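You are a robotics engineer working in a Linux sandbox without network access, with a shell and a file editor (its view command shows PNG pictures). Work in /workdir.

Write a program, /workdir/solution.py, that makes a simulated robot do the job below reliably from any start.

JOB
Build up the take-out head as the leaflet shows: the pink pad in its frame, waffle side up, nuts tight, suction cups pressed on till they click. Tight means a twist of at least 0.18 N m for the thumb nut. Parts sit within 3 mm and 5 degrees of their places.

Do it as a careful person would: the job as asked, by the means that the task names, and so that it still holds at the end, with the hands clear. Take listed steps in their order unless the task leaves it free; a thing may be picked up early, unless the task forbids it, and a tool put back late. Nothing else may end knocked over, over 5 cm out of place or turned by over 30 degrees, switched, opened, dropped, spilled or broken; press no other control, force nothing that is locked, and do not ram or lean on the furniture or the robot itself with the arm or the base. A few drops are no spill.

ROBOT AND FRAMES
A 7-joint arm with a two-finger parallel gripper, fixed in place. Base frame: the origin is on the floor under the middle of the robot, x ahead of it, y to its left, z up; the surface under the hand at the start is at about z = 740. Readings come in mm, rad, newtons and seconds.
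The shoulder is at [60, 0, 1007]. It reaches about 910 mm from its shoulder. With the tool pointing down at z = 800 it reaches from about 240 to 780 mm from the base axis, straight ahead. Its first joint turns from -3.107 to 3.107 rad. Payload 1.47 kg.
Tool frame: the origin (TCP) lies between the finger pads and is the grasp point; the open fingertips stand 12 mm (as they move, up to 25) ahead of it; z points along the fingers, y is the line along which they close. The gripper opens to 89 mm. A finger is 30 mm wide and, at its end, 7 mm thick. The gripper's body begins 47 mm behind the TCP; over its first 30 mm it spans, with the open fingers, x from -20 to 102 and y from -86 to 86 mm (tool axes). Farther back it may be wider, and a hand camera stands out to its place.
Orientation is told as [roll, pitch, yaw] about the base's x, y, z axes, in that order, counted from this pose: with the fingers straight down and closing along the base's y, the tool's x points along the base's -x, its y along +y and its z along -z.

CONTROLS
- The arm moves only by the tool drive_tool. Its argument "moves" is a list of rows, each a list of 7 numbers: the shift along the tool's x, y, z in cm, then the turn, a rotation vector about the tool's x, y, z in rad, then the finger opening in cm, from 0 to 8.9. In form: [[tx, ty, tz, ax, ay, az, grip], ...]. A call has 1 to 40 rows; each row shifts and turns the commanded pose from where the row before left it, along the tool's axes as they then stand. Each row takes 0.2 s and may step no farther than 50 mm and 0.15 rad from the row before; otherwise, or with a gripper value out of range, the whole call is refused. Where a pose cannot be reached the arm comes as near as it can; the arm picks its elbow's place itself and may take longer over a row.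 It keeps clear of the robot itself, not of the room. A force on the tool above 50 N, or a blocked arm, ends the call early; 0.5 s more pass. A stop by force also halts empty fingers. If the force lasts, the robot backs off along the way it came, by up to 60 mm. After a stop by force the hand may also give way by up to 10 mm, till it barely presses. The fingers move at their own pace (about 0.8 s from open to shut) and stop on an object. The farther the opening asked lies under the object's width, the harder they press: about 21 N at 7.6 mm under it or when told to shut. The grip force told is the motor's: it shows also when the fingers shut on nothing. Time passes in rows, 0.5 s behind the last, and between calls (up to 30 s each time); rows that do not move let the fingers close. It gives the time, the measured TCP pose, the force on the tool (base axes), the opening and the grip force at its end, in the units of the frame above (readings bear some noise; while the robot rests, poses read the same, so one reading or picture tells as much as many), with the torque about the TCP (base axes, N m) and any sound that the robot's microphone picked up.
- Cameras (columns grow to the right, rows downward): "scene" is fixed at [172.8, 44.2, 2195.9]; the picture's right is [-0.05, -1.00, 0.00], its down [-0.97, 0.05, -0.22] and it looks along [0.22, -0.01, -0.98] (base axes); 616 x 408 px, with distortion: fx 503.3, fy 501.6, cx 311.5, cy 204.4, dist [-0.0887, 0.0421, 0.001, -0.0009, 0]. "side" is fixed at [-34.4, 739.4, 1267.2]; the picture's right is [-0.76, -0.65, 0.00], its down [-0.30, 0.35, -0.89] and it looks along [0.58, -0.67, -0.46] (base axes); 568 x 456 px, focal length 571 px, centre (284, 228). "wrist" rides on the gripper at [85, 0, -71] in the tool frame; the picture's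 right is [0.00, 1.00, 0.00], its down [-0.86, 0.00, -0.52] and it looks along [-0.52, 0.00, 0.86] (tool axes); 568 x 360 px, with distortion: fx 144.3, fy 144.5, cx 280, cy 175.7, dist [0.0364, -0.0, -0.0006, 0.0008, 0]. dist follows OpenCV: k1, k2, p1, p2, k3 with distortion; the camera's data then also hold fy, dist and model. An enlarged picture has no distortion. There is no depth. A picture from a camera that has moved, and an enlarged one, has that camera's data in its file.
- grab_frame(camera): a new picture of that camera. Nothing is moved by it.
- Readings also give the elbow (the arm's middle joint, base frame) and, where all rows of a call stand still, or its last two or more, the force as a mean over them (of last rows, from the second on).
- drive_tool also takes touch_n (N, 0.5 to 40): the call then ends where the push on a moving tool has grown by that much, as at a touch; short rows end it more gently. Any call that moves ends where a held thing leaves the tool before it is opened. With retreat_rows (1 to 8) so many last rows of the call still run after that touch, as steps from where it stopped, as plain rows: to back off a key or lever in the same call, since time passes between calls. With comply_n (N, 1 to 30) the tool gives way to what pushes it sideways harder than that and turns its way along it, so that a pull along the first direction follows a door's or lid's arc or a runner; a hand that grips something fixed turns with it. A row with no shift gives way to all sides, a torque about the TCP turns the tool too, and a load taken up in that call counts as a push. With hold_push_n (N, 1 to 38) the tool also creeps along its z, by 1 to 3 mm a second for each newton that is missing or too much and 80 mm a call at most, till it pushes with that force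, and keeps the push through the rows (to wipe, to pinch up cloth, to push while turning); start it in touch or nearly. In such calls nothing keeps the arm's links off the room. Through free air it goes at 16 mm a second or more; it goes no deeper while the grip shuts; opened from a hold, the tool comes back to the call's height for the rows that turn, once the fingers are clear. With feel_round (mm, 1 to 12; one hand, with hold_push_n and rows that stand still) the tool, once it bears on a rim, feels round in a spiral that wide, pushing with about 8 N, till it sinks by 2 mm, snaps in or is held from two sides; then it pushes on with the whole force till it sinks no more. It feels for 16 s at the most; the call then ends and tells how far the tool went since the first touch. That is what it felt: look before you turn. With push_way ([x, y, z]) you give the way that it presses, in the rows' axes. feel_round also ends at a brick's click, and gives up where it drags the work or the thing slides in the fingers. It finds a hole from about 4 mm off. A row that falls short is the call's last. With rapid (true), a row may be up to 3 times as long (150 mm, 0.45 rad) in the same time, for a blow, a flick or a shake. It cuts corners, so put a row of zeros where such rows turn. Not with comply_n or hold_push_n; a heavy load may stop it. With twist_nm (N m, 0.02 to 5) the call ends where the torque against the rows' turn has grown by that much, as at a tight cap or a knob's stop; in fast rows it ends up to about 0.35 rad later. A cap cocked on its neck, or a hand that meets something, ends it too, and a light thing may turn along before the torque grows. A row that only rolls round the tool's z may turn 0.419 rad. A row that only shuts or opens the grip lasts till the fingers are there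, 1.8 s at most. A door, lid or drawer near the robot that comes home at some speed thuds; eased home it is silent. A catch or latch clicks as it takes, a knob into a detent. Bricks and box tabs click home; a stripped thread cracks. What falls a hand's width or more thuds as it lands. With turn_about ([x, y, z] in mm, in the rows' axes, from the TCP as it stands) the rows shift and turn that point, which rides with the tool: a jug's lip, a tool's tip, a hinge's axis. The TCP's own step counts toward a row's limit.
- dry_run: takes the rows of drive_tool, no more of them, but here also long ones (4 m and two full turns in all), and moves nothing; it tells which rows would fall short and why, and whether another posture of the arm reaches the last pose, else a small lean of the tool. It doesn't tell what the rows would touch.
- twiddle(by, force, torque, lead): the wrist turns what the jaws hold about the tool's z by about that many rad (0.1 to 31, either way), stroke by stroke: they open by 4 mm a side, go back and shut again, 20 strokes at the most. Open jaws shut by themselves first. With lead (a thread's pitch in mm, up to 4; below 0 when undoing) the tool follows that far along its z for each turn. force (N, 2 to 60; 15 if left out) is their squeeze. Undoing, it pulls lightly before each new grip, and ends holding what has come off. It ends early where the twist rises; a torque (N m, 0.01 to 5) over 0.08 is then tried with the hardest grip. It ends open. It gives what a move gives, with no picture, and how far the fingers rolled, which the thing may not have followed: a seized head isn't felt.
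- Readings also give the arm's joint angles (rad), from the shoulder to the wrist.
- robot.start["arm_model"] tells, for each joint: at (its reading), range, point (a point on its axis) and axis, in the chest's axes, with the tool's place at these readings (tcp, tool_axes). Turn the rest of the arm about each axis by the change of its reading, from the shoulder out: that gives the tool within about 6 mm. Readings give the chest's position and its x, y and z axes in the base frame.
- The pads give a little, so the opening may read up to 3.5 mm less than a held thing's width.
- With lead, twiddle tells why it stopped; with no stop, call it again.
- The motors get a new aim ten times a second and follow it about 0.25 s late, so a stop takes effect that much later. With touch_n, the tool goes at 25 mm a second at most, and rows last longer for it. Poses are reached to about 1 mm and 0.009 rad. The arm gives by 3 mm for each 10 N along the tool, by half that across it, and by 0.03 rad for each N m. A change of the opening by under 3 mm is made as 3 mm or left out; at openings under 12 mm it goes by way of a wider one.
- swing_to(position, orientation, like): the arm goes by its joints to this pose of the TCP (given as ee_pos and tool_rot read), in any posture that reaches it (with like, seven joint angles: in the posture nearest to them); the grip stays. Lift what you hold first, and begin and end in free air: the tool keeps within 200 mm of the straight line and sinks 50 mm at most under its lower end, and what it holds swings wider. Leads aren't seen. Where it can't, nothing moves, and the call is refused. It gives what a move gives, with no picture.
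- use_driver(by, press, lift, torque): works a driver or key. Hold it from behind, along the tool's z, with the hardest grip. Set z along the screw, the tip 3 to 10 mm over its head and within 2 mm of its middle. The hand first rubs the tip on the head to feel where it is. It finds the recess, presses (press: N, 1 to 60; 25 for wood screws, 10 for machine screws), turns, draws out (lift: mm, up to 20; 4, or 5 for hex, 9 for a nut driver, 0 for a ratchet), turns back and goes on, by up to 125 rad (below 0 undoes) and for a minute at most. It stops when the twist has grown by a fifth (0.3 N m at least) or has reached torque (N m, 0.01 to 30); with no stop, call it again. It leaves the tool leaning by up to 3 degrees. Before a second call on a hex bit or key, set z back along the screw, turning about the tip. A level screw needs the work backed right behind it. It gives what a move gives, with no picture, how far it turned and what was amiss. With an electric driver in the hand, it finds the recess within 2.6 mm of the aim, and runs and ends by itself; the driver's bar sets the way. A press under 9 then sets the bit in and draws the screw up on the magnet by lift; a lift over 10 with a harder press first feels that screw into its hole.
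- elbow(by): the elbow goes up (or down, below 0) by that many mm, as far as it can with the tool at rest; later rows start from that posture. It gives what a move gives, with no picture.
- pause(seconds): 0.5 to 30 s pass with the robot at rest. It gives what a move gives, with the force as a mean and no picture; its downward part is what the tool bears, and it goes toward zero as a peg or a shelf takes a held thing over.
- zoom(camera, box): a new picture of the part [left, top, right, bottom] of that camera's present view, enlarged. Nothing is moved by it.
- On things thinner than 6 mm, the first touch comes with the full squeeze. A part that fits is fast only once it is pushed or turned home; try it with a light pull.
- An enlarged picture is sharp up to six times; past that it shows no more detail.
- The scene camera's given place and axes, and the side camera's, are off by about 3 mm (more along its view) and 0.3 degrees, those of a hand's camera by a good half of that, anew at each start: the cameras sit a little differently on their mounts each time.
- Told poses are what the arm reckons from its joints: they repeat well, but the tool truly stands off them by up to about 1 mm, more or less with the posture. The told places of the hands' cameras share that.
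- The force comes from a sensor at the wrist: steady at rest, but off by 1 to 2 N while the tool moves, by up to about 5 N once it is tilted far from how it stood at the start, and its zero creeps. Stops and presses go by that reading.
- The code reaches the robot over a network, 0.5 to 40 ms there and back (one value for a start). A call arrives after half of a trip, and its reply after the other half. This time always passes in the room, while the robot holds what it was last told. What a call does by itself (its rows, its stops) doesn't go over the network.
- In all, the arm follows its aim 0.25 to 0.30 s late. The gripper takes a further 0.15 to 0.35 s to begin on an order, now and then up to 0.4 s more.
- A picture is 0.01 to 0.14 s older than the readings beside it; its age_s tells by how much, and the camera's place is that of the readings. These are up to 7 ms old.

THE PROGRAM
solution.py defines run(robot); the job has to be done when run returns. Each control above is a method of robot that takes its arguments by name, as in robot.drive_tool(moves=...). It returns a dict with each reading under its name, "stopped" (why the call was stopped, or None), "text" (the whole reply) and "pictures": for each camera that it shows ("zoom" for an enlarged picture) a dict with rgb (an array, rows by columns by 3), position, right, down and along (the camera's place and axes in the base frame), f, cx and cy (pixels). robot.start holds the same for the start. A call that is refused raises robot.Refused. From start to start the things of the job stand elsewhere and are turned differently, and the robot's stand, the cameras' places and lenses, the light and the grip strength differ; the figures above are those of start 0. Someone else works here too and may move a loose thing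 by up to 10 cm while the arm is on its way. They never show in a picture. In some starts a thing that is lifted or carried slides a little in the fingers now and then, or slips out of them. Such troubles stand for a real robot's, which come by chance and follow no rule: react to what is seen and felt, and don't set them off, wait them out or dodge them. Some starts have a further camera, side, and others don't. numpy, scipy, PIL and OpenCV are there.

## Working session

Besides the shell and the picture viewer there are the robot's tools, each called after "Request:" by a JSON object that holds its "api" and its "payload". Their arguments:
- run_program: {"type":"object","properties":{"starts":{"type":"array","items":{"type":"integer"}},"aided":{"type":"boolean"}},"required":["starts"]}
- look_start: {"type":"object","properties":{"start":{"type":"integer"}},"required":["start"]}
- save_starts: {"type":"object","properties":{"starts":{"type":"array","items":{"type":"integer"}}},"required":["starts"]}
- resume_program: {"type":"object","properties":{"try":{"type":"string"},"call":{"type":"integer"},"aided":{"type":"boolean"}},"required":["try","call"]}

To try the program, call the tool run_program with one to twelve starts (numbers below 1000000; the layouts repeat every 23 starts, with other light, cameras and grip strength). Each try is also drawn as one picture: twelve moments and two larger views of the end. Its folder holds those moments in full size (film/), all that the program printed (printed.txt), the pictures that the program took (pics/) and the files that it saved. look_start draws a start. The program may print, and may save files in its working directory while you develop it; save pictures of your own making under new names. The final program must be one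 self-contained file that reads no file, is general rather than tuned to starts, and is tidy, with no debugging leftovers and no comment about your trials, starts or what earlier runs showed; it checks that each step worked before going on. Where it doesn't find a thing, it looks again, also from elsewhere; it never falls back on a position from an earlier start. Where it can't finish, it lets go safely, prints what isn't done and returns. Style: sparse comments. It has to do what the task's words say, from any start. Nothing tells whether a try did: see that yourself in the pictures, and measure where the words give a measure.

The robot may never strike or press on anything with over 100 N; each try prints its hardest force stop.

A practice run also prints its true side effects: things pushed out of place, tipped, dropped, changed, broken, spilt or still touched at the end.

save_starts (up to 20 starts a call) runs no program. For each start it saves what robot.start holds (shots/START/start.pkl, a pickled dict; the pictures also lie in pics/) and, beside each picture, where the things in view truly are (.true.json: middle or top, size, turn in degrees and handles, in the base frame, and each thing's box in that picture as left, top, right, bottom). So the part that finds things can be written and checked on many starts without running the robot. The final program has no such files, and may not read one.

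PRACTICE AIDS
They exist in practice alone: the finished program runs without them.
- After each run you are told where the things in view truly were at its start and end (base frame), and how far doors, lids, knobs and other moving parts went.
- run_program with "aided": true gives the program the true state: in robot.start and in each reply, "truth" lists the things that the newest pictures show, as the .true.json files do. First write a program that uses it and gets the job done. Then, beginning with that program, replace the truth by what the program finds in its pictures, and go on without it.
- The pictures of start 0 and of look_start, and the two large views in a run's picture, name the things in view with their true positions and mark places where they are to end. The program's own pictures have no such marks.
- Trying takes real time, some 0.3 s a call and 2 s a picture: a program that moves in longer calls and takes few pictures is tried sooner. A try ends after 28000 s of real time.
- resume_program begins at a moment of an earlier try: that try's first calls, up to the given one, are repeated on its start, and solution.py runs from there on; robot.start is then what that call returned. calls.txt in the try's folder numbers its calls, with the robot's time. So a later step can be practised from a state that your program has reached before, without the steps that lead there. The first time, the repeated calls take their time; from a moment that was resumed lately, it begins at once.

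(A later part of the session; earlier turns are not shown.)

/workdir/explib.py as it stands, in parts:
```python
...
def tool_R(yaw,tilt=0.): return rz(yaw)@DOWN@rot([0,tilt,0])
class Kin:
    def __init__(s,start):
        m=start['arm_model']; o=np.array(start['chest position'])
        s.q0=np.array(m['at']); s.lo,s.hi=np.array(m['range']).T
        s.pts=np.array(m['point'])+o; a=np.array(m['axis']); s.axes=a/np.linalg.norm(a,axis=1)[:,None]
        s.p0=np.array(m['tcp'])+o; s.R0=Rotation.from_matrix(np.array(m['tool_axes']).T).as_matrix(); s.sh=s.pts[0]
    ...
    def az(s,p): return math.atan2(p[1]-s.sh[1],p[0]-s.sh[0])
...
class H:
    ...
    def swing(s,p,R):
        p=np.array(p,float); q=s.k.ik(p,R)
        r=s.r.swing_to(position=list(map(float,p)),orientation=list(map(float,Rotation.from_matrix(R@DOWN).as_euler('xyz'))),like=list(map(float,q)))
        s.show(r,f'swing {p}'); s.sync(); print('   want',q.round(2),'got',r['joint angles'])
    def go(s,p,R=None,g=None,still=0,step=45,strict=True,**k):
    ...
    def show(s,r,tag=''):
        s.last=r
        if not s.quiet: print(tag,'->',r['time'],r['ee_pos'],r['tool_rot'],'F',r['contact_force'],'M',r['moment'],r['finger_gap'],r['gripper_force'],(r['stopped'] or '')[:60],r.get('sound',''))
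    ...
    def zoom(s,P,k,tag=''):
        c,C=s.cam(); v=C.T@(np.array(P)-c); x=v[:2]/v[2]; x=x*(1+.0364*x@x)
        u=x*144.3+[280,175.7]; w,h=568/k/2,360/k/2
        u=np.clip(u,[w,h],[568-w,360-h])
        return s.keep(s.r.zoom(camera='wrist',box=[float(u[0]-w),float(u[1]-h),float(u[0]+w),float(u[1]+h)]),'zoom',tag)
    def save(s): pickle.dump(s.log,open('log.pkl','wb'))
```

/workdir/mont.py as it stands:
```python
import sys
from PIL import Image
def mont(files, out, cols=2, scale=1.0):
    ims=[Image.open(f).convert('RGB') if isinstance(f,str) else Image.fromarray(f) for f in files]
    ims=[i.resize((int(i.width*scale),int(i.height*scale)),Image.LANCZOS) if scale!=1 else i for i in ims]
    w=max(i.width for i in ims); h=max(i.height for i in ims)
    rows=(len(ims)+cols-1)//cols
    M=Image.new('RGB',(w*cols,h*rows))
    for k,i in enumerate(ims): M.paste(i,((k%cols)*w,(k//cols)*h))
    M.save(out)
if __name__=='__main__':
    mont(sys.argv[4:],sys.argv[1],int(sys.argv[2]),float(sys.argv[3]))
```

Request:
{"api": "run_program", "payload": {"starts": [0,1,2,3,4,5,6,7,8,9,10,11], "aided": true}}

```text
start 0: the program ran to its end; ended at 10 s after 13 calls; force stops 0; side effects: none; picture: runs/004_start0/film.png
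truly, at the start (base frame, mm): backing plate middle [369.0, 247.0, 746.0], turned 30.0 degrees; pink waffle pad middle [527.0, 234.0, 753.0], turned -27.0 degrees; pad frame middle [651.0, 389.0, 747.0], turned 108.0 degrees; cup arm middle [459.0, 24.0, 759.0], turned 163.0 degrees; cup arm middle [843.0, -218.0, 759.0], turned 175.0 degrees; thumb nut middle [552.0, -314.0, 749.0], turned 105.0 degrees; suction cup middle [732.0, 96.0, 751.0], turned 1.0 degrees; thumb nut middle [493.0, -106.0, 749.0], turned -20.0 degrees; suction cup middle [642.0, -158.0, 751.0], turned -175.0 degrees; thumb nut middle [510.0, -208.0, 749.0], turned 112.0 degrees; suction cup middle [320.0, -74.0, 751.0], turned -172.0 degrees; thumb nut middle [571.0, -401.0, 749.0], turned 73.0 degrees; suction cup middle [749.0, -274.0, 751.0], turned 73.0 degrees
truly, at the end (base frame, mm): backing plate middle [369.0, 247.0, 746.0], turned 30.0 degrees; pink waffle pad middle [527.0, 234.0, 753.0], turned -27.0 degrees; pad frame middle [651.0, 389.0, 747.0], turned 108.0 degrees; cup arm middle [459.0, 24.0, 759.0], turned 163.0 degrees; cup arm middle [843.0, -218.0, 759.0], turned 175.0 degrees; thumb nut middle [552.0, -314.0, 749.0], turned 105.0 degrees; suction cup middle [732.0, 96.0, 751.0], turned 1.0 degrees; thumb nut middle [493.0, -106.0, 749.0], turned -20.0 degrees; suction cup middle [642.0, -158.0, 751.0], turned -175.0 degrees; thumb nut middle [510.0, -208.0, 749.0], turned 112.0 degrees; suction cup middle [320.0, -74.0, 751.0], turned -172.0 degrees; thumb nut middle [571.0, -401.0, 749.0], turned 73.0 degrees; suction cup middle [749.0, -274.0, 751.0], turned 73.0 degrees
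   want [-0.95 -0.51  0.    2.36  0.    1.29 -0.  ] got [-0.932, -0.503, -0.014, 2.36, -0.007, 1.29, 0.007]

start 1: the program ran to its end; ended at 10 s after 13 calls; force stops 0; side effects: none; picture: runs/004_start1/film.png
truly, at the start (base frame, mm): backing plate middle [424.0, 230.0, 746.0], turned 35.0 degrees; pink waffle pad middle [592.0, 339.0, 753.0], turned -179.0 degrees; pad frame middle [690.0, 207.0, 747.0], turned -130.0 degrees; cup arm middle [441.0, -62.0, 759.0], turned 69.0 degrees; cup arm middle [499.0, 79.0, 759.0], turned 171.0 degrees; thumb nut middle [595.0, -121.0, 749.0], turned -9.0 degrees; suction cup middle [755.0, 88.0, 751.0], turned -17.0 degrees; thumb nut middle [482.0, -342.0, 749.0], turned 74.0 degrees; suction cup middle [608.0, -403.0, 751.0], turned -38.0 degrees; thumb nut middle [609.0, -187.0, 749.0], turned 69.0 degrees; suction cup middle [479.0, -155.0, 751.0], turned -36.0 degrees; thumb nut middle [733.0, -364.0, 749.0], turned 164.0 degrees; suction cup middle [742.0, -126.0, 751.0], turned -114.0 degrees
truly, at the end (base frame, mm): backing plate middle [424.0, 230.0, 746.0], turned 35.0 degrees; pink waffle pad middle [592.0, 339.0, 753.0], turned -179.0 degrees; pad frame middle [690.0, 207.0, 747.0], turned -130.0 degrees; cup arm middle [441.0, -62.0, 759.0], turned 69.0 degrees; cup arm middle [499.0, 79.0, 759.0], turned 171.0 degrees; thumb nut middle [595.0, -121.0, 749.0], turned -9.0 degrees; suction cup middle [755.0, 88.0, 751.0], turned -17.0 degrees; thumb nut middle [482.0, -342.0, 749.0], turned 74.0 degrees; suction cup middle [608.0, -403.0, 751.0], turned -38.0 degrees; thumb nut middle [609.0, -187.0, 749.0], turned 69.0 degrees; suction cup middle [479.0, -155.0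, 751.0], turned -36.0 degrees; thumb nut middle [733.0, -364.0, 749.0], turned 164.0 degrees; suction cup middle [742.0, -126.0, 751.0], turned -114.0 degrees
   want [-0.95 -0.51  0.    2.36 -0.    1.29  0.  ] got [-0.935, -0.508, -0.014, 2.363, -0.003, 1.286, 0.003]

start 2: the program ran to its end; ended at 10 s after 13 calls; force stops 0; side effects: none; picture: runs/004_start2/film.png
truly, at the start (base frame, mm): backing plate middle [455.0, 171.0, 746.0], turned -161.0 degrees; pink waffle pad middle [495.0, 274.0, 753.0], turned -8.0 degrees; pad frame middle [645.0, 595.0, 747.0], turned 75.0 degrees; cup arm middle [701.0, 76.0, 759.0], turned -15.0 degrees; cup arm middle [513.0, -49.0, 759.0], turned 0.0 degrees; thumb nut middle [638.0, -200.0, 749.0], turned 99.0 degrees; suction cup middle [778.0, 97.0, 751.0], turned -110.0 degrees; thumb nut middle [668.0, -102.0, 749.0], turned -29.0 degrees; suction cup middle [751.0, -36.0, 751.0], turned 98.0 degrees; thumb nut middle [545.0, 77.0, 749.0], turned 86.0 degrees; suction cup middle [697.0, -207.0, 751.0], turned -62.0 degrees; thumb nut middle [422.0, 76.0, 749.0], turned -150.0 degrees; suction cup middle [761.0, 162.0, 751.0], turned -155.0 degrees
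truly, at the end (base frame, mm): backing plate middle [455.0, 171.0, 746.0], turned -161.0 degrees; pink waffle pad middle [495.0, 274.0, 753.0], turned -8.0 degrees; pad frame middle [645.0, 595.0, 747.0], turned 75.0 degrees; cup arm middle [701.0, 76.0, 759.0], turned -15.0 degrees; cup arm middle [513.0, -49.0, 759.0], turned 0.0 degrees; thumb nut middle [638.0, -200.0, 749.0], turned 99.0 degrees; suction cup middle [778.0, 97.0, 751.0], turned -110.0 degrees; thumb nut middle [668.0, -102.0, 749.0], turned -29.0 degrees; suction cup middle [751.0, -36.0, 751.0], turned 98.0 degrees; thumb nut middle [545.0, 77.0, 749.0], turned 86.0 degrees; suction cup middle [697.0, -207.0, 751.0], turned -62.0 degrees; thumb nut middle [422.0, 76.0, 749.0], turned -150.0 degrees; suction cup middle [761.0, 162.0, 751.0], turned -155.0 degrees
   want [-0.95 -0.51  0.    2.36  0.    1.29 -0.  ] got [-0.934, -0.504, -0.016, 2.361, -0.003, 1.288, 0.003]

start 3: the program ran to its end; ended at 10 s after 13 calls; force stops 0; side effects: none; picture: runs/004_start3/film.png
truly, at the start (base frame, mm): backing plate middle [446.0, 336.0, 746.0], turned -161.0 degrees; pink waffle pad middle [732.0, 294.0, 753.0], turned 149.0 degrees; pad frame middle [651.0, 429.0, 747.0], turned -38.0 degrees; cup arm middle [734.0, 83.0, 759.0], turned -99.0 degrees; cup arm middle [352.0, -89.0, 759.0], turned -47.0 degrees; thumb nut middle [439.0, 97.0, 749.0], turned -42.0 degrees; suction cup middle [564.0, 32.0, 751.0], turned -123.0 degrees; thumb nut middle [545.0, 130.0, 749.0], turned -15.0 degrees; suction cup middle [562.0, -123.0, 751.0], turned -11.0 degrees; thumb nut middle [500.0, 235.0, 749.0], turned 3.0 degrees; suction cup middle [708.0, -111.0, 751.0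], turned -34.0 degrees; thumb nut middle [530.0, -184.0, 749.0], turned 19.0 degrees; suction cup middle [722.0, -5.0, 751.0], turned -164.0 degrees
truly, at the end (base frame, mm): backing plate middle [446.0, 336.0, 746.0], turned -161.0 degrees; pink waffle pad middle [732.0, 294.0, 753.0], turned 149.0 degrees; pad frame middle [651.0, 429.0, 747.0], turned -38.0 degrees; cup arm middle [734.0, 83.0, 759.0], turned -99.0 degrees; cup arm middle [352.0, -89.0, 759.0], turned -47.0 degrees; thumb nut middle [439.0, 97.0, 749.0], turned -42.0 degrees; suction cup middle [564.0, 32.0, 751.0], turned -123.0 degrees; thumb nut middle [545.0, 130.0, 749.0], turned -15.0 degrees; suction cup middle [562.0, -123.0, 751.0], turned -11.0 degrees; thumb nut middle [500.0, 235.0, 749.0], turned 3.0 degrees; suction cup middle [708.0, -111.0, 751.0], turned -34.0 degrees; thumb nut middle [530.0, -184.0, 749.0], turned 19.0 degrees; suction cup middle [722.0, -5.0, 751.0], turned -164.0 degrees
   want [-0.95 -0.51  0.    2.36 -0.    1.29  0.  ] got [-0.951, -0.506, -0.003, 2.361, 0.002, 1.286, 0.002]

start 4: the program ran to its end; ended at 11 s after 13 calls; force stops 0; side effects: none; picture: runs/004_start4/film.png
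truly, at the start (base frame, mm): backing plate middle [401.0, 457.0, 746.0], turned -27.0 degrees; pink waffle pad middle [749.0, 298.0, 753.0], turned -110.0 degrees; pad frame middle [604.0, 584.0, 747.0], turned 78.0 degrees; cup arm middle [510.0, 186.0, 759.0], turned -116.0 degrees; cup arm middle [554.0, 108.0, 759.0], turned 95.0 degrees; thumb nut middle [579.0, 20.0, 749.0], turned -172.0 degrees; suction cup middle [656.0, -69.0, 751.0], turned -120.0 degrees; thumb nut middle [527.0, -46.0, 749.0], turned -132.0 degrees; suction cup middle [510.0, 53.0, 751.0], turned 31.0 degrees; thumb nut middle [675.0, 170.0, 749.0], turned -152.0 degrees; suction cup middle [388.0, 219.0, 751.0], turned -1.0 degrees; thumb nut middle [610.0, -217.0, 749.0], turned 27.0 degrees; suction cup middle [664.0, -123.0, 751.0], turned -19.0 degrees
truly, at the end (base frame, mm): backing plate middle [401.0, 457.0, 746.0], turned -27.0 degrees; pink waffle pad middle [749.0, 298.0, 753.0], turned -110.0 degrees; pad frame middle [604.0, 584.0, 747.0], turned 78.0 degrees; cup arm middle [510.0, 186.0, 759.0], turned -116.0 degrees; cup arm middle [554.0, 108.0, 759.0], turned 95.0 degrees; thumb nut middle [579.0, 20.0, 749.0], turned -172.0 degrees; suction cup middle [656.0, -69.0, 751.0], turned -120.0 degrees; thumb nut middle [527.0, -46.0, 749.0], turned -132.0 degrees; suction cup middle [510.0, 53.0, 751.0], turned 31.0 degrees; thumb nut middle [675.0, 170.0, 749.0], turned -152.0 degrees; suction cup middle [388.0, 219.0, 751.0], turned -1.0 degrees; thumb nut middle [610.0, -217.0, 749.0], turned 27.0 degrees; suction cup middle [664.0, -123.0, 751.0], turned -19.0 degrees
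   want [-0.95 -0.51  0.    2.36  0.    1.29 -0.  ] got [-0.929, -0.511, -0.019, 2.365, -0.007, 1.285, 0.005]

start 5: the program ran to its end; ended at 10 s after 13 calls; force stops 0; side effects: none; picture: runs/004_start5/film.png
truly, at the start (base frame, mm): backing plate middle [445.0, 442.0, 746.0], turned 73.0 degrees; pink waffle pad middle [592.0, 539.0, 753.0], turned 165.0 degrees; pad frame middle [435.0, 606.0, 747.0], turned -137.0 degrees; cup arm middle [488.0, 279.0, 759.0], turned -141.0 degrees; cup arm middle [834.0, 34.0, 759.0], turned -34.0 degrees; thumb nut middle [546.0, 3.0, 749.0], turned -81.0 degrees; suction cup middle [773.0, -58.0, 751.0], turned -38.0 degrees; thumb nut middle [726.0, 64.0, 749.0], turned 88.0 degrees; suction cup middle [609.0, 174.0, 751.0], turned -125.0 degrees; thumb nut middle [479.0, 113.0, 749.0], turned -62.0 degrees; suction cup middle [499.0, -141.0, 751.0], turned 12.0 degrees; thumb nut middle [548.0, -163.0, 749.0], turned -174.0 degrees; suction cup middle [646.0, 109.0, 751.0], turned 90.0 degrees
truly, at the end (base frame, mm): backing plate middle [445.0, 442.0, 746.0], turned 73.0 degrees; pink waffle pad middle [592.0, 539.0, 753.0], turned 165.0 degrees; pad frame middle [435.0, 606.0, 747.0], turned -137.0 degrees; cup arm middle [488.0, 279.0, 759.0], turned -141.0 degrees; cup arm middle [834.0, 34.0, 759.0], turned -34.0 degrees; thumb nut middle [546.0, 3.0, 749.0], turned -81.0 degrees; suction cup middle [773.0, -58.0, 751.0], turned -38.0 degrees; thumb nut middle [726.0, 64.0, 749.0], turned 88.0 degrees; suction cup middle [609.0, 174.0, 751.0], turned -125.0 degrees; thumb nut middle [479.0, 113.0, 749.0], turned -62.0 degrees; suction cup middle [499.0, -141.0, 751.0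], turned 12.0 degrees; thumb nut middle [548.0, -163.0, 749.0], turned -174.0 degrees; suction cup middle [646.0, 109.0, 751.0], turned 90.0 degrees
   want [-0.95 -0.51  0.    2.36  0.    1.29  0.  ] got [-0.932, -0.503, -0.014, 2.358, -0.009, 1.29, 0.01]

start 6: the program ran to its end; ended at 10 s after 13 calls; force stops 0; side effects: none; picture: runs/004_start6/film.png
truly, at the start (base frame, mm): backing plate middle [462.0, 198.0, 746.0], turned 67.0 degrees; pink waffle pad middle [687.0, 316.0, 753.0], turned -46.0 degrees; pad frame middle [480.0, 453.0, 747.0], turned -84.0 degrees; cup arm middle [550.0, -106.0, 759.0], turned 76.0 degrees; cup arm middle [601.0, -232.0, 759.0], turned -169.0 degrees; thumb nut middle [742.0, 58.0, 749.0], turned 71.0 degrees; suction cup middle [721.0, -57.0, 751.0], turned 65.0 degrees; thumb nut middle [387.0, -232.0, 749.0], turned 15.0 degrees; suction cup middle [577.0, 23.0, 751.0], turned -151.0 degrees; thumb nut middle [662.0, 33.0, 749.0], turned 157.0 degrees; suction cup middle [721.0, -134.0, 751.0], turned 102.0 degrees; thumb nut middle [467.0, -235.0, 749.0], turned 104.0 degrees; suction cup middle [674.0, -239.0, 751.0], turned 12.0 degrees
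truly, at the end (base frame, mm): backing plate middle [462.0, 198.0, 746.0], turned 67.0 degrees; pink waffle pad middle [687.0, 316.0, 753.0], turned -46.0 degrees; pad frame middle [480.0, 453.0, 747.0], turned -84.0 degrees; cup arm middle [550.0, -106.0, 759.0], turned 76.0 degrees; cup arm middle [601.0, -232.0, 759.0], turned -169.0 degrees; thumb nut middle [742.0, 58.0, 749.0], turned 71.0 degrees; suction cup middle [721.0, -57.0, 751.0], turned 65.0 degrees; thumb nut middle [387.0, -232.0, 749.0], turned 15.0 degrees; suction cup middle [577.0, 23.0, 751.0], turned -151.0 degrees; thumb nut middle [662.0, 33.0, 749.0], turned 157.0 degrees; suction cup middle [721.0, -134.0, 751.0], turned 102.0 degrees; thumb nut middle [467.0, -235.0, 749.0], turned 104.0 degrees; suction cup middle [674.0, -239.0, 751.0], turned 12.0 degrees
   want [-0.95 -0.51  0.    2.36  0.    1.29 -0.  ] got [-0.932, -0.503, -0.016, 2.36, -0.005, 1.29, 0.005]

start 7: the program ran to its end; ended at 11 s after 13 calls; force stops 0; side effects: none; picture: runs/004_start7/film.png
truly, at the start (base frame, mm): backing plate middle [594.0, 333.0, 746.0], turned -100.0 degrees; pink waffle pad middle [494.0, 307.0, 753.0], turned -105.0 degrees; pad frame middle [815.0, 377.0, 747.0], turned 10.0 degrees; cup arm middle [549.0, -40.0, 759.0], turned -95.0 degrees; cup arm middle [490.0, -205.0, 759.0], turned -93.0 degrees; thumb nut middle [500.0, 180.0, 749.0], turned -107.0 degrees; suction cup middle [579.0, -312.0, 751.0], turned -58.0 degrees; thumb nut middle [538.0, 22.0, 749.0], turned -113.0 degrees; suction cup middle [491.0, -132.0, 751.0], turned 13.0 degrees; thumb nut middle [434.0, 14.0, 749.0], turned 146.0 degrees; suction cup middle [767.0, -140.0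, 751.0], turned 14.0 degrees; thumb nut middle [571.0, -122.0, 749.0], turned -19.0 degrees; suction cup middle [763.0, -261.0, 751.0], turned 77.0 degrees
truly, at the end (base frame, mm): backing plate middle [594.0, 333.0, 746.0], turned -100.0 degrees; pink waffle pad middle [494.0, 307.0, 753.0], turned -105.0 degrees; pad frame middle [815.0, 377.0, 747.0], turned 10.0 degrees; cup arm middle [549.0, -40.0, 759.0], turned -95.0 degrees; cup arm middle [490.0, -205.0, 759.0], turned -93.0 degrees; thumb nut middle [500.0, 180.0, 749.0], turned -107.0 degrees; suction cup middle [579.0, -312.0, 751.0], turned -58.0 degrees; thumb nut middle [538.0, 22.0, 749.0], turned -113.0 degrees; suction cup middle [491.0, -132.0, 751.0], turned 13.0 degrees; thumb nut middle [434.0, 14.0, 749.0], turned 146.0 degrees; suction cup middle [767.0, -140.0, 751.0], turned 14.0 degrees; thumb nut middle [571.0, -122.0, 749.0], turned -19.0 degrees; suction cup middle [763.0, -261.0, 751.0], turned 77.0 degrees
   want [-0.95 -0.51  0.    2.36  0.    1.29 -0.  ] got [-0.934, -0.508, -0.014, 2.361, -0.005, 1.288, 0.007]

start 8: the program ran to its end; ended at 10 s after 13 calls; force stops 0; side effects: none; picture: runs/004_start8/film.png
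truly, at the start (base frame, mm): backing plate middle [732.0, 271.0, 746.0], turned -72.0 degrees; pink waffle pad middle [507.0, 362.0, 753.0], turned 176.0 degrees; pad frame middle [606.0, 534.0, 747.0], turned -105.0 degrees; cup arm middle [607.0, -275.0, 759.0], turned -58.0 degrees; cup arm middle [424.0, 265.0, 759.0], turned -2.0 degrees; thumb nut middle [428.0, -246.0, 749.0], turned 158.0 degrees; suction cup middle [652.0, 32.0, 751.0], turned -149.0 degrees; thumb nut middle [772.0, -52.0, 749.0], turned 39.0 degrees; suction cup middle [530.0, -139.0, 751.0], turned 67.0 degrees; thumb nut middle [557.0, 87.0, 749.0], turned 70.0 degrees; suction cup middle [525.0, -55.0, 751.0], turned 25.0 degrees; thumb nut middle [691.0, -139.0, 749.0], turned -140.0 degrees; suction cup middle [653.0, -78.0, 751.0], turned 150.0 degrees
truly, at the end (base frame, mm): backing plate middle [732.0, 271.0, 746.0], turned -72.0 degrees; pink waffle pad middle [507.0, 362.0, 753.0], turned 176.0 degrees; pad frame middle [606.0, 534.0, 747.0], turned -105.0 degrees; cup arm middle [607.0, -275.0, 759.0], turned -58.0 degrees; cup arm middle [424.0, 265.0, 759.0], turned -2.0 degrees; thumb nut middle [428.0, -246.0, 749.0], turned 158.0 degrees; suction cup middle [652.0, 32.0, 751.0], turned -149.0 degrees; thumb nut middle [772.0, -52.0, 749.0], turned 39.0 degrees; suction cup middle [530.0, -139.0, 751.0], turned 67.0 degrees; thumb nut middle [557.0, 87.0, 749.0], turned 70.0 degrees; suction cup middle [525.0, -55.0, 751.0], turned 25.0 degrees; thumb nut middle [691.0, -139.0, 749.0], turned -140.0 degrees; suction cup middle [653.0, -78.0, 751.0], turned 150.0 degrees
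   want [-0.95 -0.51  0.    2.36  0.    1.29 -0.  ] got [-0.93, -0.511, -0.019, 2.367, -0.007, 1.283, 0.009]

start 9: the program ran to its end; ended at 10 s after 13 calls; force stops 0; side effects: none; picture: runs/004_start9/film.png
truly, at the start (base frame, mm): backing plate middle [494.0, 436.0, 746.0], turned 134.0 degrees; pink waffle pad middle [632.0, 393.0, 753.0], turned 75.0 degrees; pad frame middle [783.0, 438.0, 747.0], turned 39.0 degrees; cup arm middle [582.0, -156.0, 759.0], turned 93.0 degrees; cup arm middle [776.0, -183.0, 759.0], turned -171.0 degrees; thumb nut middle [743.0, 27.0, 749.0], turned 118.0 degrees; suction cup middle [750.0, 277.0, 751.0], turned 7.0 degrees; thumb nut middle [689.0, -127.0, 749.0], turned -148.0 degrees; suction cup middle [745.0, 132.0, 751.0], turned 29.0 degrees; thumb nut middle [423.0, -154.0, 749.0], turned -62.0 degrees; suction cup middle [470.0, -239.0, 751.0], turned 81.0 degrees; thumb nut middle [439.0, -44.0, 749.0], turned 14.0 degrees; suction cup middle [568.0, 95.0, 751.0], turned -160.0 degrees
truly, at the end (base frame, mm): backing plate middle [494.0, 436.0, 746.0], turned 134.0 degrees; pink waffle pad middle [632.0, 393.0, 753.0], turned 75.0 degrees; pad frame middle [783.0, 438.0, 747.0], turned 39.0 degrees; cup arm middle [582.0, -156.0, 759.0], turned 93.0 degrees; cup arm middle [776.0, -183.0, 759.0], turned -171.0 degrees; thumb nut middle [743.0, 27.0, 749.0], turned 118.0 degrees; suction cup middle [750.0, 277.0, 751.0], turned 7.0 degrees; thumb nut middle [689.0, -127.0, 749.0], turned -148.0 degrees; suction cup middle [745.0, 132.0, 751.0], turned 29.0 degrees; thumb nut middle [423.0, -154.0, 749.0], turned -62.0 degrees; suction cup middle [470.0, -239.0,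 751.0], turned 81.0 degrees; thumb nut middle [439.0, -44.0, 749.0], turned 14.0 degrees; suction cup middle [568.0, 95.0, 751.0], turned -160.0 degrees
   want [-0.95 -0.51  0.    2.36  0.    1.29 -0.  ] got [-0.927, -0.51, -0.019, 2.363, -0.007, 1.285, 0.01]

start 10: the program ran to its end; ended at 10 s after 13 calls; force stops 0; side effects: none; picture: runs/004_start10/film.png
truly, at the start (base frame, mm): backing plate middle [561.0, 110.0, 746.0], turned -76.0 degrees; pink waffle pad middle [405.0, 52.0, 753.0], turned -76.0 degrees; pad frame middle [688.0, 199.0, 747.0], turned -178.0 degrees; cup arm middle [674.0, -255.0, 759.0], turned -98.0 degrees; cup arm middle [790.0, -451.0, 759.0], turned 54.0 degrees; thumb nut middle [382.0, -209.0, 749.0], turned 125.0 degrees; suction cup middle [759.0, -5.0, 751.0], turned -114.0 degrees; thumb nut middle [702.0, -340.0, 749.0], turned 108.0 degrees; suction cup middle [556.0, -175.0, 751.0], turned -77.0 degrees; thumb nut middle [412.0, -432.0, 749.0], turned 132.0 degrees; suction cup middle [584.0, -419.0, 751.0], turned -12.0 degrees; thumb nut middle [439.0, -150.0, 749.0], turned 14.0 degrees; suction cup middle [488.0, -313.0, 751.0], turned -13.0 degrees
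truly, at the end (base frame, mm): backing plate middle [561.0, 110.0, 746.0], turned -76.0 degrees; pink waffle pad middle [405.0, 52.0, 753.0], turned -76.0 degrees; pad frame middle [688.0, 199.0, 747.0], turned -178.0 degrees; cup arm middle [674.0, -255.0, 759.0], turned -98.0 degrees; cup arm middle [790.0, -451.0, 759.0], turned 54.0 degrees; thumb nut middle [382.0, -209.0, 749.0], turned 125.0 degrees; suction cup middle [759.0, -5.0, 751.0], turned -114.0 degrees; thumb nut middle [702.0, -340.0, 749.0], turned 108.0 degrees; suction cup middle [556.0, -175.0, 751.0], turned -77.0 degrees; thumb nut middle [412.0, -432.0, 749.0], turned 132.0 degrees; suction cup middle [584.0, -419.0, 751.0], turned -12.0 degrees; thumb nut middle [439.0, -150.0, 749.0], turned 14.0 degrees; suction cup middle [488.0, -313.0, 751.0], turned -13.0 degrees
   want [-0.95 -0.51  0.    2.36 -0.    1.29 -0.  ] got [-0.932, -0.511, -0.012, 2.367, -0.007, 1.283, 0.005]

start 11: the program ran to its end; ended at 10 s after 13 calls; force stops 0; side effects: none; picture: runs/004_start11/film.png
truly, at the start (base frame, mm): backing plate middle [724.0, 263.0, 746.0], turned -78.0 degrees; pink waffle pad middle [533.0, 363.0, 753.0], turned 164.0 degrees; pad frame middle [639.0, 495.0, 747.0], turned -128.0 degrees; cup arm middle [454.0, -253.0, 759.0], turned -152.0 degrees; cup arm middle [514.0, 246.0, 759.0], turned 46.0 degrees; thumb nut middle [659.0, 98.0, 749.0], turned -111.0 degrees; suction cup middle [584.0, -47.0, 751.0], turned 12.0 degrees; thumb nut middle [568.0, -282.0, 749.0], turned 179.0 degrees; suction cup middle [491.0, 150.0, 751.0], turned -106.0 degrees; thumb nut middle [716.0, -96.0, 749.0], turned 125.0 degrees; suction cup middle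 [609.0, 23.0, 751.0], turned -100.0 degrees; thumb nut middle [473.0, 103.0, 749.0], turned 105.0 degrees; suction cup middle [418.0, -72.0, 751.0], turned 72.0 degrees
truly, at the end (base frame, mm): backing plate middle [724.0, 263.0, 746.0], turned -78.0 degrees; pink waffle pad middle [533.0, 363.0, 753.0], turned 164.0 degrees; pad frame middle [639.0, 495.0, 747.0], turned -128.0 degrees; cup arm middle [454.0, -253.0, 759.0], turned -152.0 degrees; cup arm middle [514.0, 246.0, 759.0], turned 46.0 degrees; thumb nut middle [659.0, 98.0, 749.0], turned -111.0 degrees; suction cup middle [584.0, -47.0, 751.0], turned 12.0 degrees; thumb nut middle [568.0, -282.0, 749.0], turned 179.0 degrees; suction cup middle [491.0, 150.0, 751.0], turned -106.0 degrees; thumb nut middle [716.0, -96.0, 749.0], turned 125.0 degrees; suction cup middle [609.0, 23.0, 751.0], turned -100.0 degrees; thumb nut middle [473.0, 103.0, 749.0], turned 105.0 degrees; suction cup middle [418.0, -72.0, 751.0], turned 72.0 degrees
   want [-0.95 -0.51  0.    2.36 -0.    1.29 -0.  ] got [-0.932, -0.506, -0.019, 2.361, -0.005, 1.288, 0.007]
```

```bash
cd /workdir; cat > ortho_test.py <<'EOF'
import pickle, numpy as np, cv2
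from mont import mont
def proj(pic,P):
    C=np.array([pic['right'],pic['down'],pic['along']]); v=(P-pic['position'])@C.T
    x=v[...,:2]/v[...,2:]; return x*pic['f']+[pic['cx'],pic['cy']]
outs=[]
for s in range(12):
    L=pickle.load(open(f'runs/004_start{s}/log.pkl','rb'))
    res=2
    X,Y=np.meshgrid(np.arange(1150,200,-res),np.arange(750,-600,-res),indexing='ij')
    P=np.dstack([X,Y,np.full(X.shape,755.)])
    acc=np.zeros(X.shape+(3,),np.uint8)
    for tag,r,pic in L:
        if tag!='tile': continue
        u=proj(pic,P).astype(np.float32); h,w=pic['rgb'].shape[:2]
        m=(u[...,0]>0)&(u[...,0]<w-1)&(u[...,1]>0)&(u[...,1]<h-1)
        acc[m]=cv2.remap(cv2.GaussianBlur(pic['rgb'],(0,0),.7),u[...,0],u[...,1],cv2.INTER_LINEAR)[m]
    cv2.circle(acc,(750//res,(1150-60)//res),715//res,(255,0,0),1)
    cv2.putText(acc,str(s),(5,25),0,1,(255,255,0),2)
    outs.append(acc)
mont(outs,'tmp/a.png',3,.9)
EOF
python3 ortho_test.py
```

```text
(no output)
```

View /workdir/tmp/a.png

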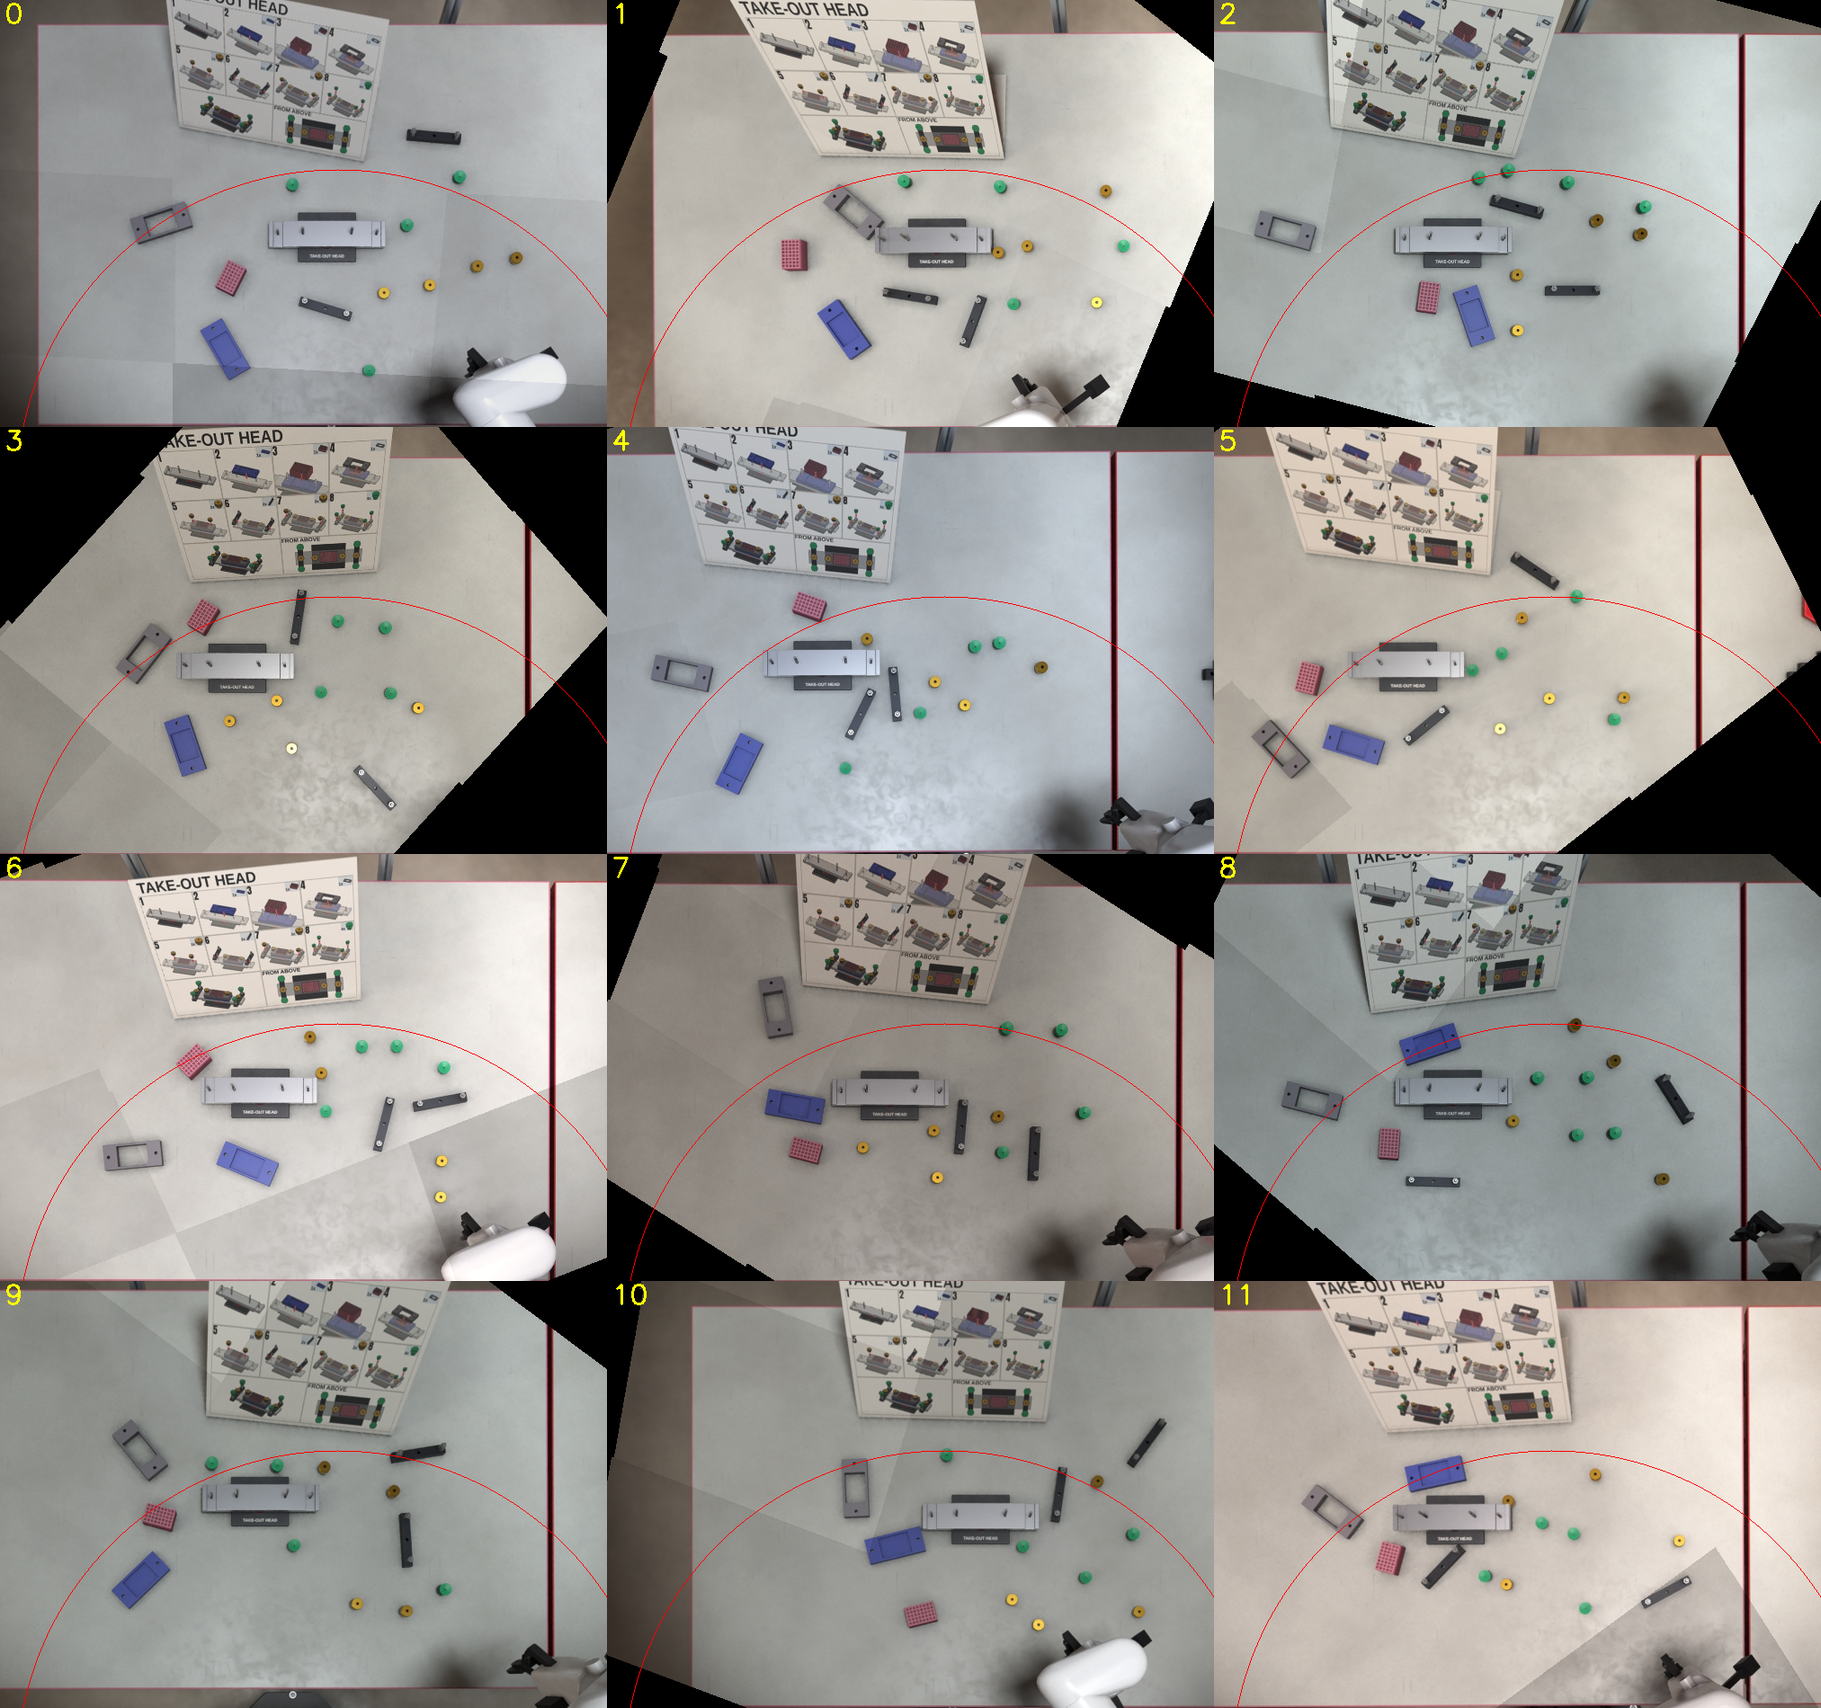

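```bash
cd /workdir
cat > exp.py <<'EOF'
def run(robot):
    h=H(robot); h.quiet=True
    h.swing([500,100,950],tool_R(math.pi))
    def views(P,z,k,tag,rel=(.5,1.9,3.14,-1.7),back=0):
        for f in rel:
            R=tool_R(h.k.az(P)+f)
            h.go([h.p[0],h.p[1],max(h.p[2],z)])
            p=np.array([P[0],P[1],z])+R[:,0]*-back
            h.go([p[0],p[1],h.p[2]],R); h.go(p,still=2); h.zoom(P,k,tag)
    views([622,19,785],880,2.2,'base',back=10)
    views([622,120,790],850,4,'base',back=10)
    h.go([622,120,890])
    views([527,234,755],820,4,'pad',back=10)
    views([369,247,750],820,2.6,'plate',back=10)
    views([651,389,750],820,2.6,'frame',back=10)
    h.go([600,300,890]); h.go([459,24,890])
    views([459,24,755],820,2.6,'arm',back=10)
    views([510,-208,752],800,6,'nut',back=0)
    views([320,-74,752],800,6,'cup',back=0)
    h.go([420,-230,800],tool_R(2.5))
    h.quiet=False
    for g in (89,70,56,44,34,26,20,10,0):
        h.quiet=True; h.go([420,-230,772],g=g,still=5); h.zoom([420,-230,765],2.5,f'finger{g}'); h.quiet=False
        r=h.go([420,-230,748],touch_n=2,step=1.5)
        if not r['stopped']: break
        h.show(robot.pause(seconds=.5))
    h.go([420,-230,800],g=30,still=2)
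    for i in range(6): h.go(h.p+[.2,0,0],still=1)
    for i in range(6): h.go(h.p+[0,-.2,0],still=1)
    h.save()
EOF
cat explib.py exp.py > solution.py
```

```text
(no output)
```

Request:
{"api": "run_program", "payload": {"starts": [0]}}

```text
start 0: the program ran to its end; ended at 251 s after 182 calls; force stops 0; side effects: none; picture: runs/005_start0/film.png
truly, at the start (base frame, mm): backing plate middle [369.0, 247.0, 746.0], turned 30.0 degrees; pink waffle pad middle [527.0, 234.0, 753.0], turned -27.0 degrees; pad frame middle [651.0, 389.0, 747.0], turned 108.0 degrees; cup arm middle [459.0, 24.0, 759.0], turned 163.0 degrees; cup arm middle [843.0, -218.0, 759.0], turned 175.0 degrees; thumb nut middle [552.0, -314.0, 749.0], turned 105.0 degrees; suction cup middle [732.0, 96.0, 751.0], turned 1.0 degrees; thumb nut middle [493.0, -106.0, 749.0], turned -20.0 degrees; suction cup middle [642.0, -158.0, 751.0], turned -175.0 degrees; thumb nut middle [510.0, -208.0, 749.0], turned 112.0 degrees; suction cup middle [320.0, -74.0, 751.0], turned -172.0 degrees; thumb nut middle [571.0, -401.0, 749.0], turned 73.0 degrees; suction cup middle [749.0, -274.0, 751.0], turned 73.0 degrees
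truly, at the end (base frame, mm): backing plate middle [369.0, 247.0, 746.0], turned 30.0 degrees; pink waffle pad middle [527.0, 234.0, 753.0], turned -27.0 degrees; pad frame middle [651.0, 389.0, 747.0], turned 108.0 degrees; cup arm middle [459.0, 24.0, 759.0], turned 163.0 degrees; cup arm middle [843.0, -218.0, 759.0], turned 175.0 degrees; thumb nut middle [552.0, -314.0, 749.0], turned 105.0 degrees; suction cup middle [732.0, 96.0, 751.0], turned 1.0 degrees; thumb nut middle [493.0, -106.0, 749.0], turned -20.0 degrees; suction cup middle [642.0, -158.0, 751.0], turned -175.0 degrees; thumb nut middle [510.0, -208.0, 749.0], turned 112.0 degrees; suction cup middle [320.0, -74.0, 751.0], turned -172.0 degrees; thumb nut middle [571.0, -401.0, 749.0], turned 73.0 degrees; suction cup middle [749.0, -274.0, 751.0], turned 73.0 degrees
21.4, -230.5, 764.9] [-0.002, 0.004, 2.499] F [-0.2, 0.1, 0.1] M [-0.02, -0.02, -0.02] 20.0 0.1  
go [ 420. -230.  748.] g10 -> 232.2 [422.2, -230.5, 764.9] [-0.002, 0.004, 2.499] F [0.1, 0.0, 0.4] M [-0.02, 0.01, -0.01] 10.1 0.0 stopped in row 7: the force on the tool changed by as much a 
 -> 233.2 [422.1, -230.4, 764.9] [-0.002, 0.004, 2.499] F [-0.2, 0.1, 0.1] M [-0.01, -0.02, -0.01] 10.1 0.0  
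go [ 420. -230.  748.] g0 -> 237.1 [422.0, -230.8, 764.2] [-0.002, 0.004, 2.499] F [-0.2, 0.1, 0.4] M [0.0, -0.01, -0.01] 0.0 16.2 stopped in row 8: the force on the tool changed by as much a 
 -> 238.1 [421.9, -230.8, 764.2] [-0.002, 0.004, 2.499] F [-0.2, 0.0, 0.0] M [0.0, -0.02, -0.01] 0.0 16.7  
go [ 420. -230.  800.] g30 -> 239.3 [421.6, -230.1, 799.9] [-0.002, 0.004, 2.499] F [0.0, -0.2, -0.1] M [0.05, 0.0, -0.02] 30.1 0.0  
go [ 420.2 -230.   800. ] g30 -> 240.3 [421.6, -230.1, 799.8] [-0.002, 0.004, 2.499] F [0.0, -0.2, -0.2] M [0.05, 0.0, -0.02] 30.1 0.0  
go [ 420.4 -230.   800. ] g30 -> 241.2 [421.6, -230.1, 799.8] [-0.002, 0.004, 2.499] F [0.1, -0.2, -0.2] M [0.05, 0.02, -0.02] 30.1 0.0  
go [ 420.6 -230.   800. ] g30 -> 242.2 [422.4, -230.2, 799.8] [-0.002, 0.004, 2.499] F [-0.3, -0.3, 0.1] M [0.06, -0.04, -0.02] 30.1 0.0  
go [ 420.8 -230.   800. ] g30 -> 243.2 [422.4, -230.2, 799.8] [-0.002, 0.004, 2.499] F [-0.2, -0.4, 0.0] M [0.06, -0.04, -0.02] 30.1 0.1  
go [ 421. -230.  800.] g30 -> 244.2 [422.4, -230.2, 799.8] [-0.002, 0.004, 2.499] F [-0.1, -0.4, 0.1] M [0.07, -0.02, -0.01] 30.1 0.1  
go [ 421.2 -230.   800. ] g30 -> 245.1 [422.4, -230.2, 799.8] [-0.002, 0.004, 2.499] F [-0.2, -0.4, 0.1] M [0.07, -0.04, -0.02] 30.1 0.1  
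go [ 421.2 -230.2  800. ] g30 -> 246.1 [422.4, -230.2, 799.8] [-0.002, 0.004, 2.499] F [-0.2, -0.3, 0.0] M [0.05, -0.04, -0.01] 30.1 0.0  
go [ 421.2 -230.4  800. ] g30 -> 247.1 [422.2, -231.4, 799.9] [-0.002, 0.004, 2.499] F [-0.3, -0.2, 0.1] M [0.03, -0.03, -0.01] 30.1 0.0  
go [ 421.2 -230.6  800. ] g30 -> 248.0 [422.3, -231.3, 799.9] [-0.002, 0.004, 2.499] F [-0.3, -0.2, 0.2] M [0.02, -0.03, -0.02] 30.1 0.0  
go [ 421.2 -230.8  800. ] g30 -> 249.0 [422.3, -231.3, 799.9] [-0.002, 0.004, 2.499] F [-0.3, -0.2, 0.0] M [0.03, -0.04, -0.02] 30.1 0.1  
go [ 421.2 -231.   800. ] g30 -> 250.0 [422.3, -231.3, 799.9] [-0.002, 0.004, 2.499] F [-0.4, -0.1, 0.1] M [0.01, -0.05, -0.02] 30.1 0.1  
go [ 421.2 -231.2  800. ] g30 -> 250.9 [422.6, -232.3, 799.8] [-0.002, 0.004, 2.499] F [-0.4, 0.1, -0.3] M [-0.01, -0.05, -0.02] 30.1 0.0
```

```bash
cd /workdir; D=$(ls -d runs/* | tail -1); echo $D; head -12 $D/printed.txt | cut -c1-150; python3 - <<EOF
import pickle
from mont import mont
L=pickle.load(open('$D/log.pkl','rb'))
mont([p['rgb'] for t,r,p in L if t in('pad','plate','frame')],'tmp/a.png',4,.8)
mont([p['rgb'] for t,r,p in L if t in('arm','nut','cup')],'tmp/b.png',4,.8)
EOF
```

```text
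runs/005_start0
   want [ 0.22 -0.04  0.    2.14  0.    1.04  0.22] got [0.447, -0.038, -0.22, 2.135, -0.007, 1.049, 0.23]
go [ 420. -230.  748.] g89 -> 197.7 [422.3, -230.3, 751.9] [-0.002, -0.002, 2.499] F [-0.2, 0.2, 0.3] M [0.0, 0.0, -0.02] 88.7 0.0 stopped in row 16: 
 -> 198.7 [422.3, -230.3, 752.0] [-0.002, 0.0, 2.499] F [-0.1, 0.1, 0.2] M [0.01, 0.0, -0.01] 88.7 0.0  
go [ 420. -230.  748.] g70 -> 203.2 [421.6, -229.8, 758.4] [-0.002, 0.004, 2.497] F [-0.2, 0.2, 0.5] M [-0.01, 0.01, -0.01] 70.0 0.1 stopped in row 11
 -> 204.2 [421.6, -229.8, 758.5] [-0.002, 0.005, 2.499] F [-0.2, 0.1, 0.2] M [-0.03, 0.01, -0.01] 70.0 0.3  
go [ 420. -230.  748.] g56 -> 208.3 [421.2, -230.5, 761.7] [-0.002, 0.004, 2.499] F [-0.1, 0.4, 0.6] M [-0.04, 0.03, -0.02] 56.0 0.0 stopped in row 9:
 -> 209.4 [421.2, -230.6, 761.7] [-0.002, 0.004, 2.499] F [-0.1, 0.1, 0.4] M [-0.01, 0.03, -0.02] 56.0 0.5  
go [ 420. -230.  748.] g44 -> 213.3 [421.9, -230.3, 763.3] [-0.002, 0.004, 2.499] F [0.1, 0.3, 0.3] M [-0.02, 0.03, -0.02] 43.9 0.1 stopped in row 8: 
 -> 214.3 [421.9, -230.3, 763.3] [-0.002, 0.004, 2.499] F [-0.1, 0.1, 0.2] M [-0.01, 0.01, -0.02] 43.9 0.1  
go [ 420. -230.  748.] g34 -> 218.1 [421.7, -230.4, 764.5] [-0.002, 0.004, 2.499] F [-0.2, 0.1, 0.6] M [-0.01, -0.01, -0.02] 34.0 0.0 stopped in row 8
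 -> 219.1 [421.7, -230.4, 764.6] [-0.002, 0.004, 2.499] F [-0.1, -0.1, 0.2] M [0.0, 0.0, -0.01] 34.0 0.1  
go [ 420. -230.  748.] g26 -> 222.8 [421.7, -230.6, 764.8] [-0.002, 0.004, 2.499] F [-0.3, 0.2, 0.5] M [-0.03, -0.04, -0.02] 25.9 0.1 stopped in row 7
```

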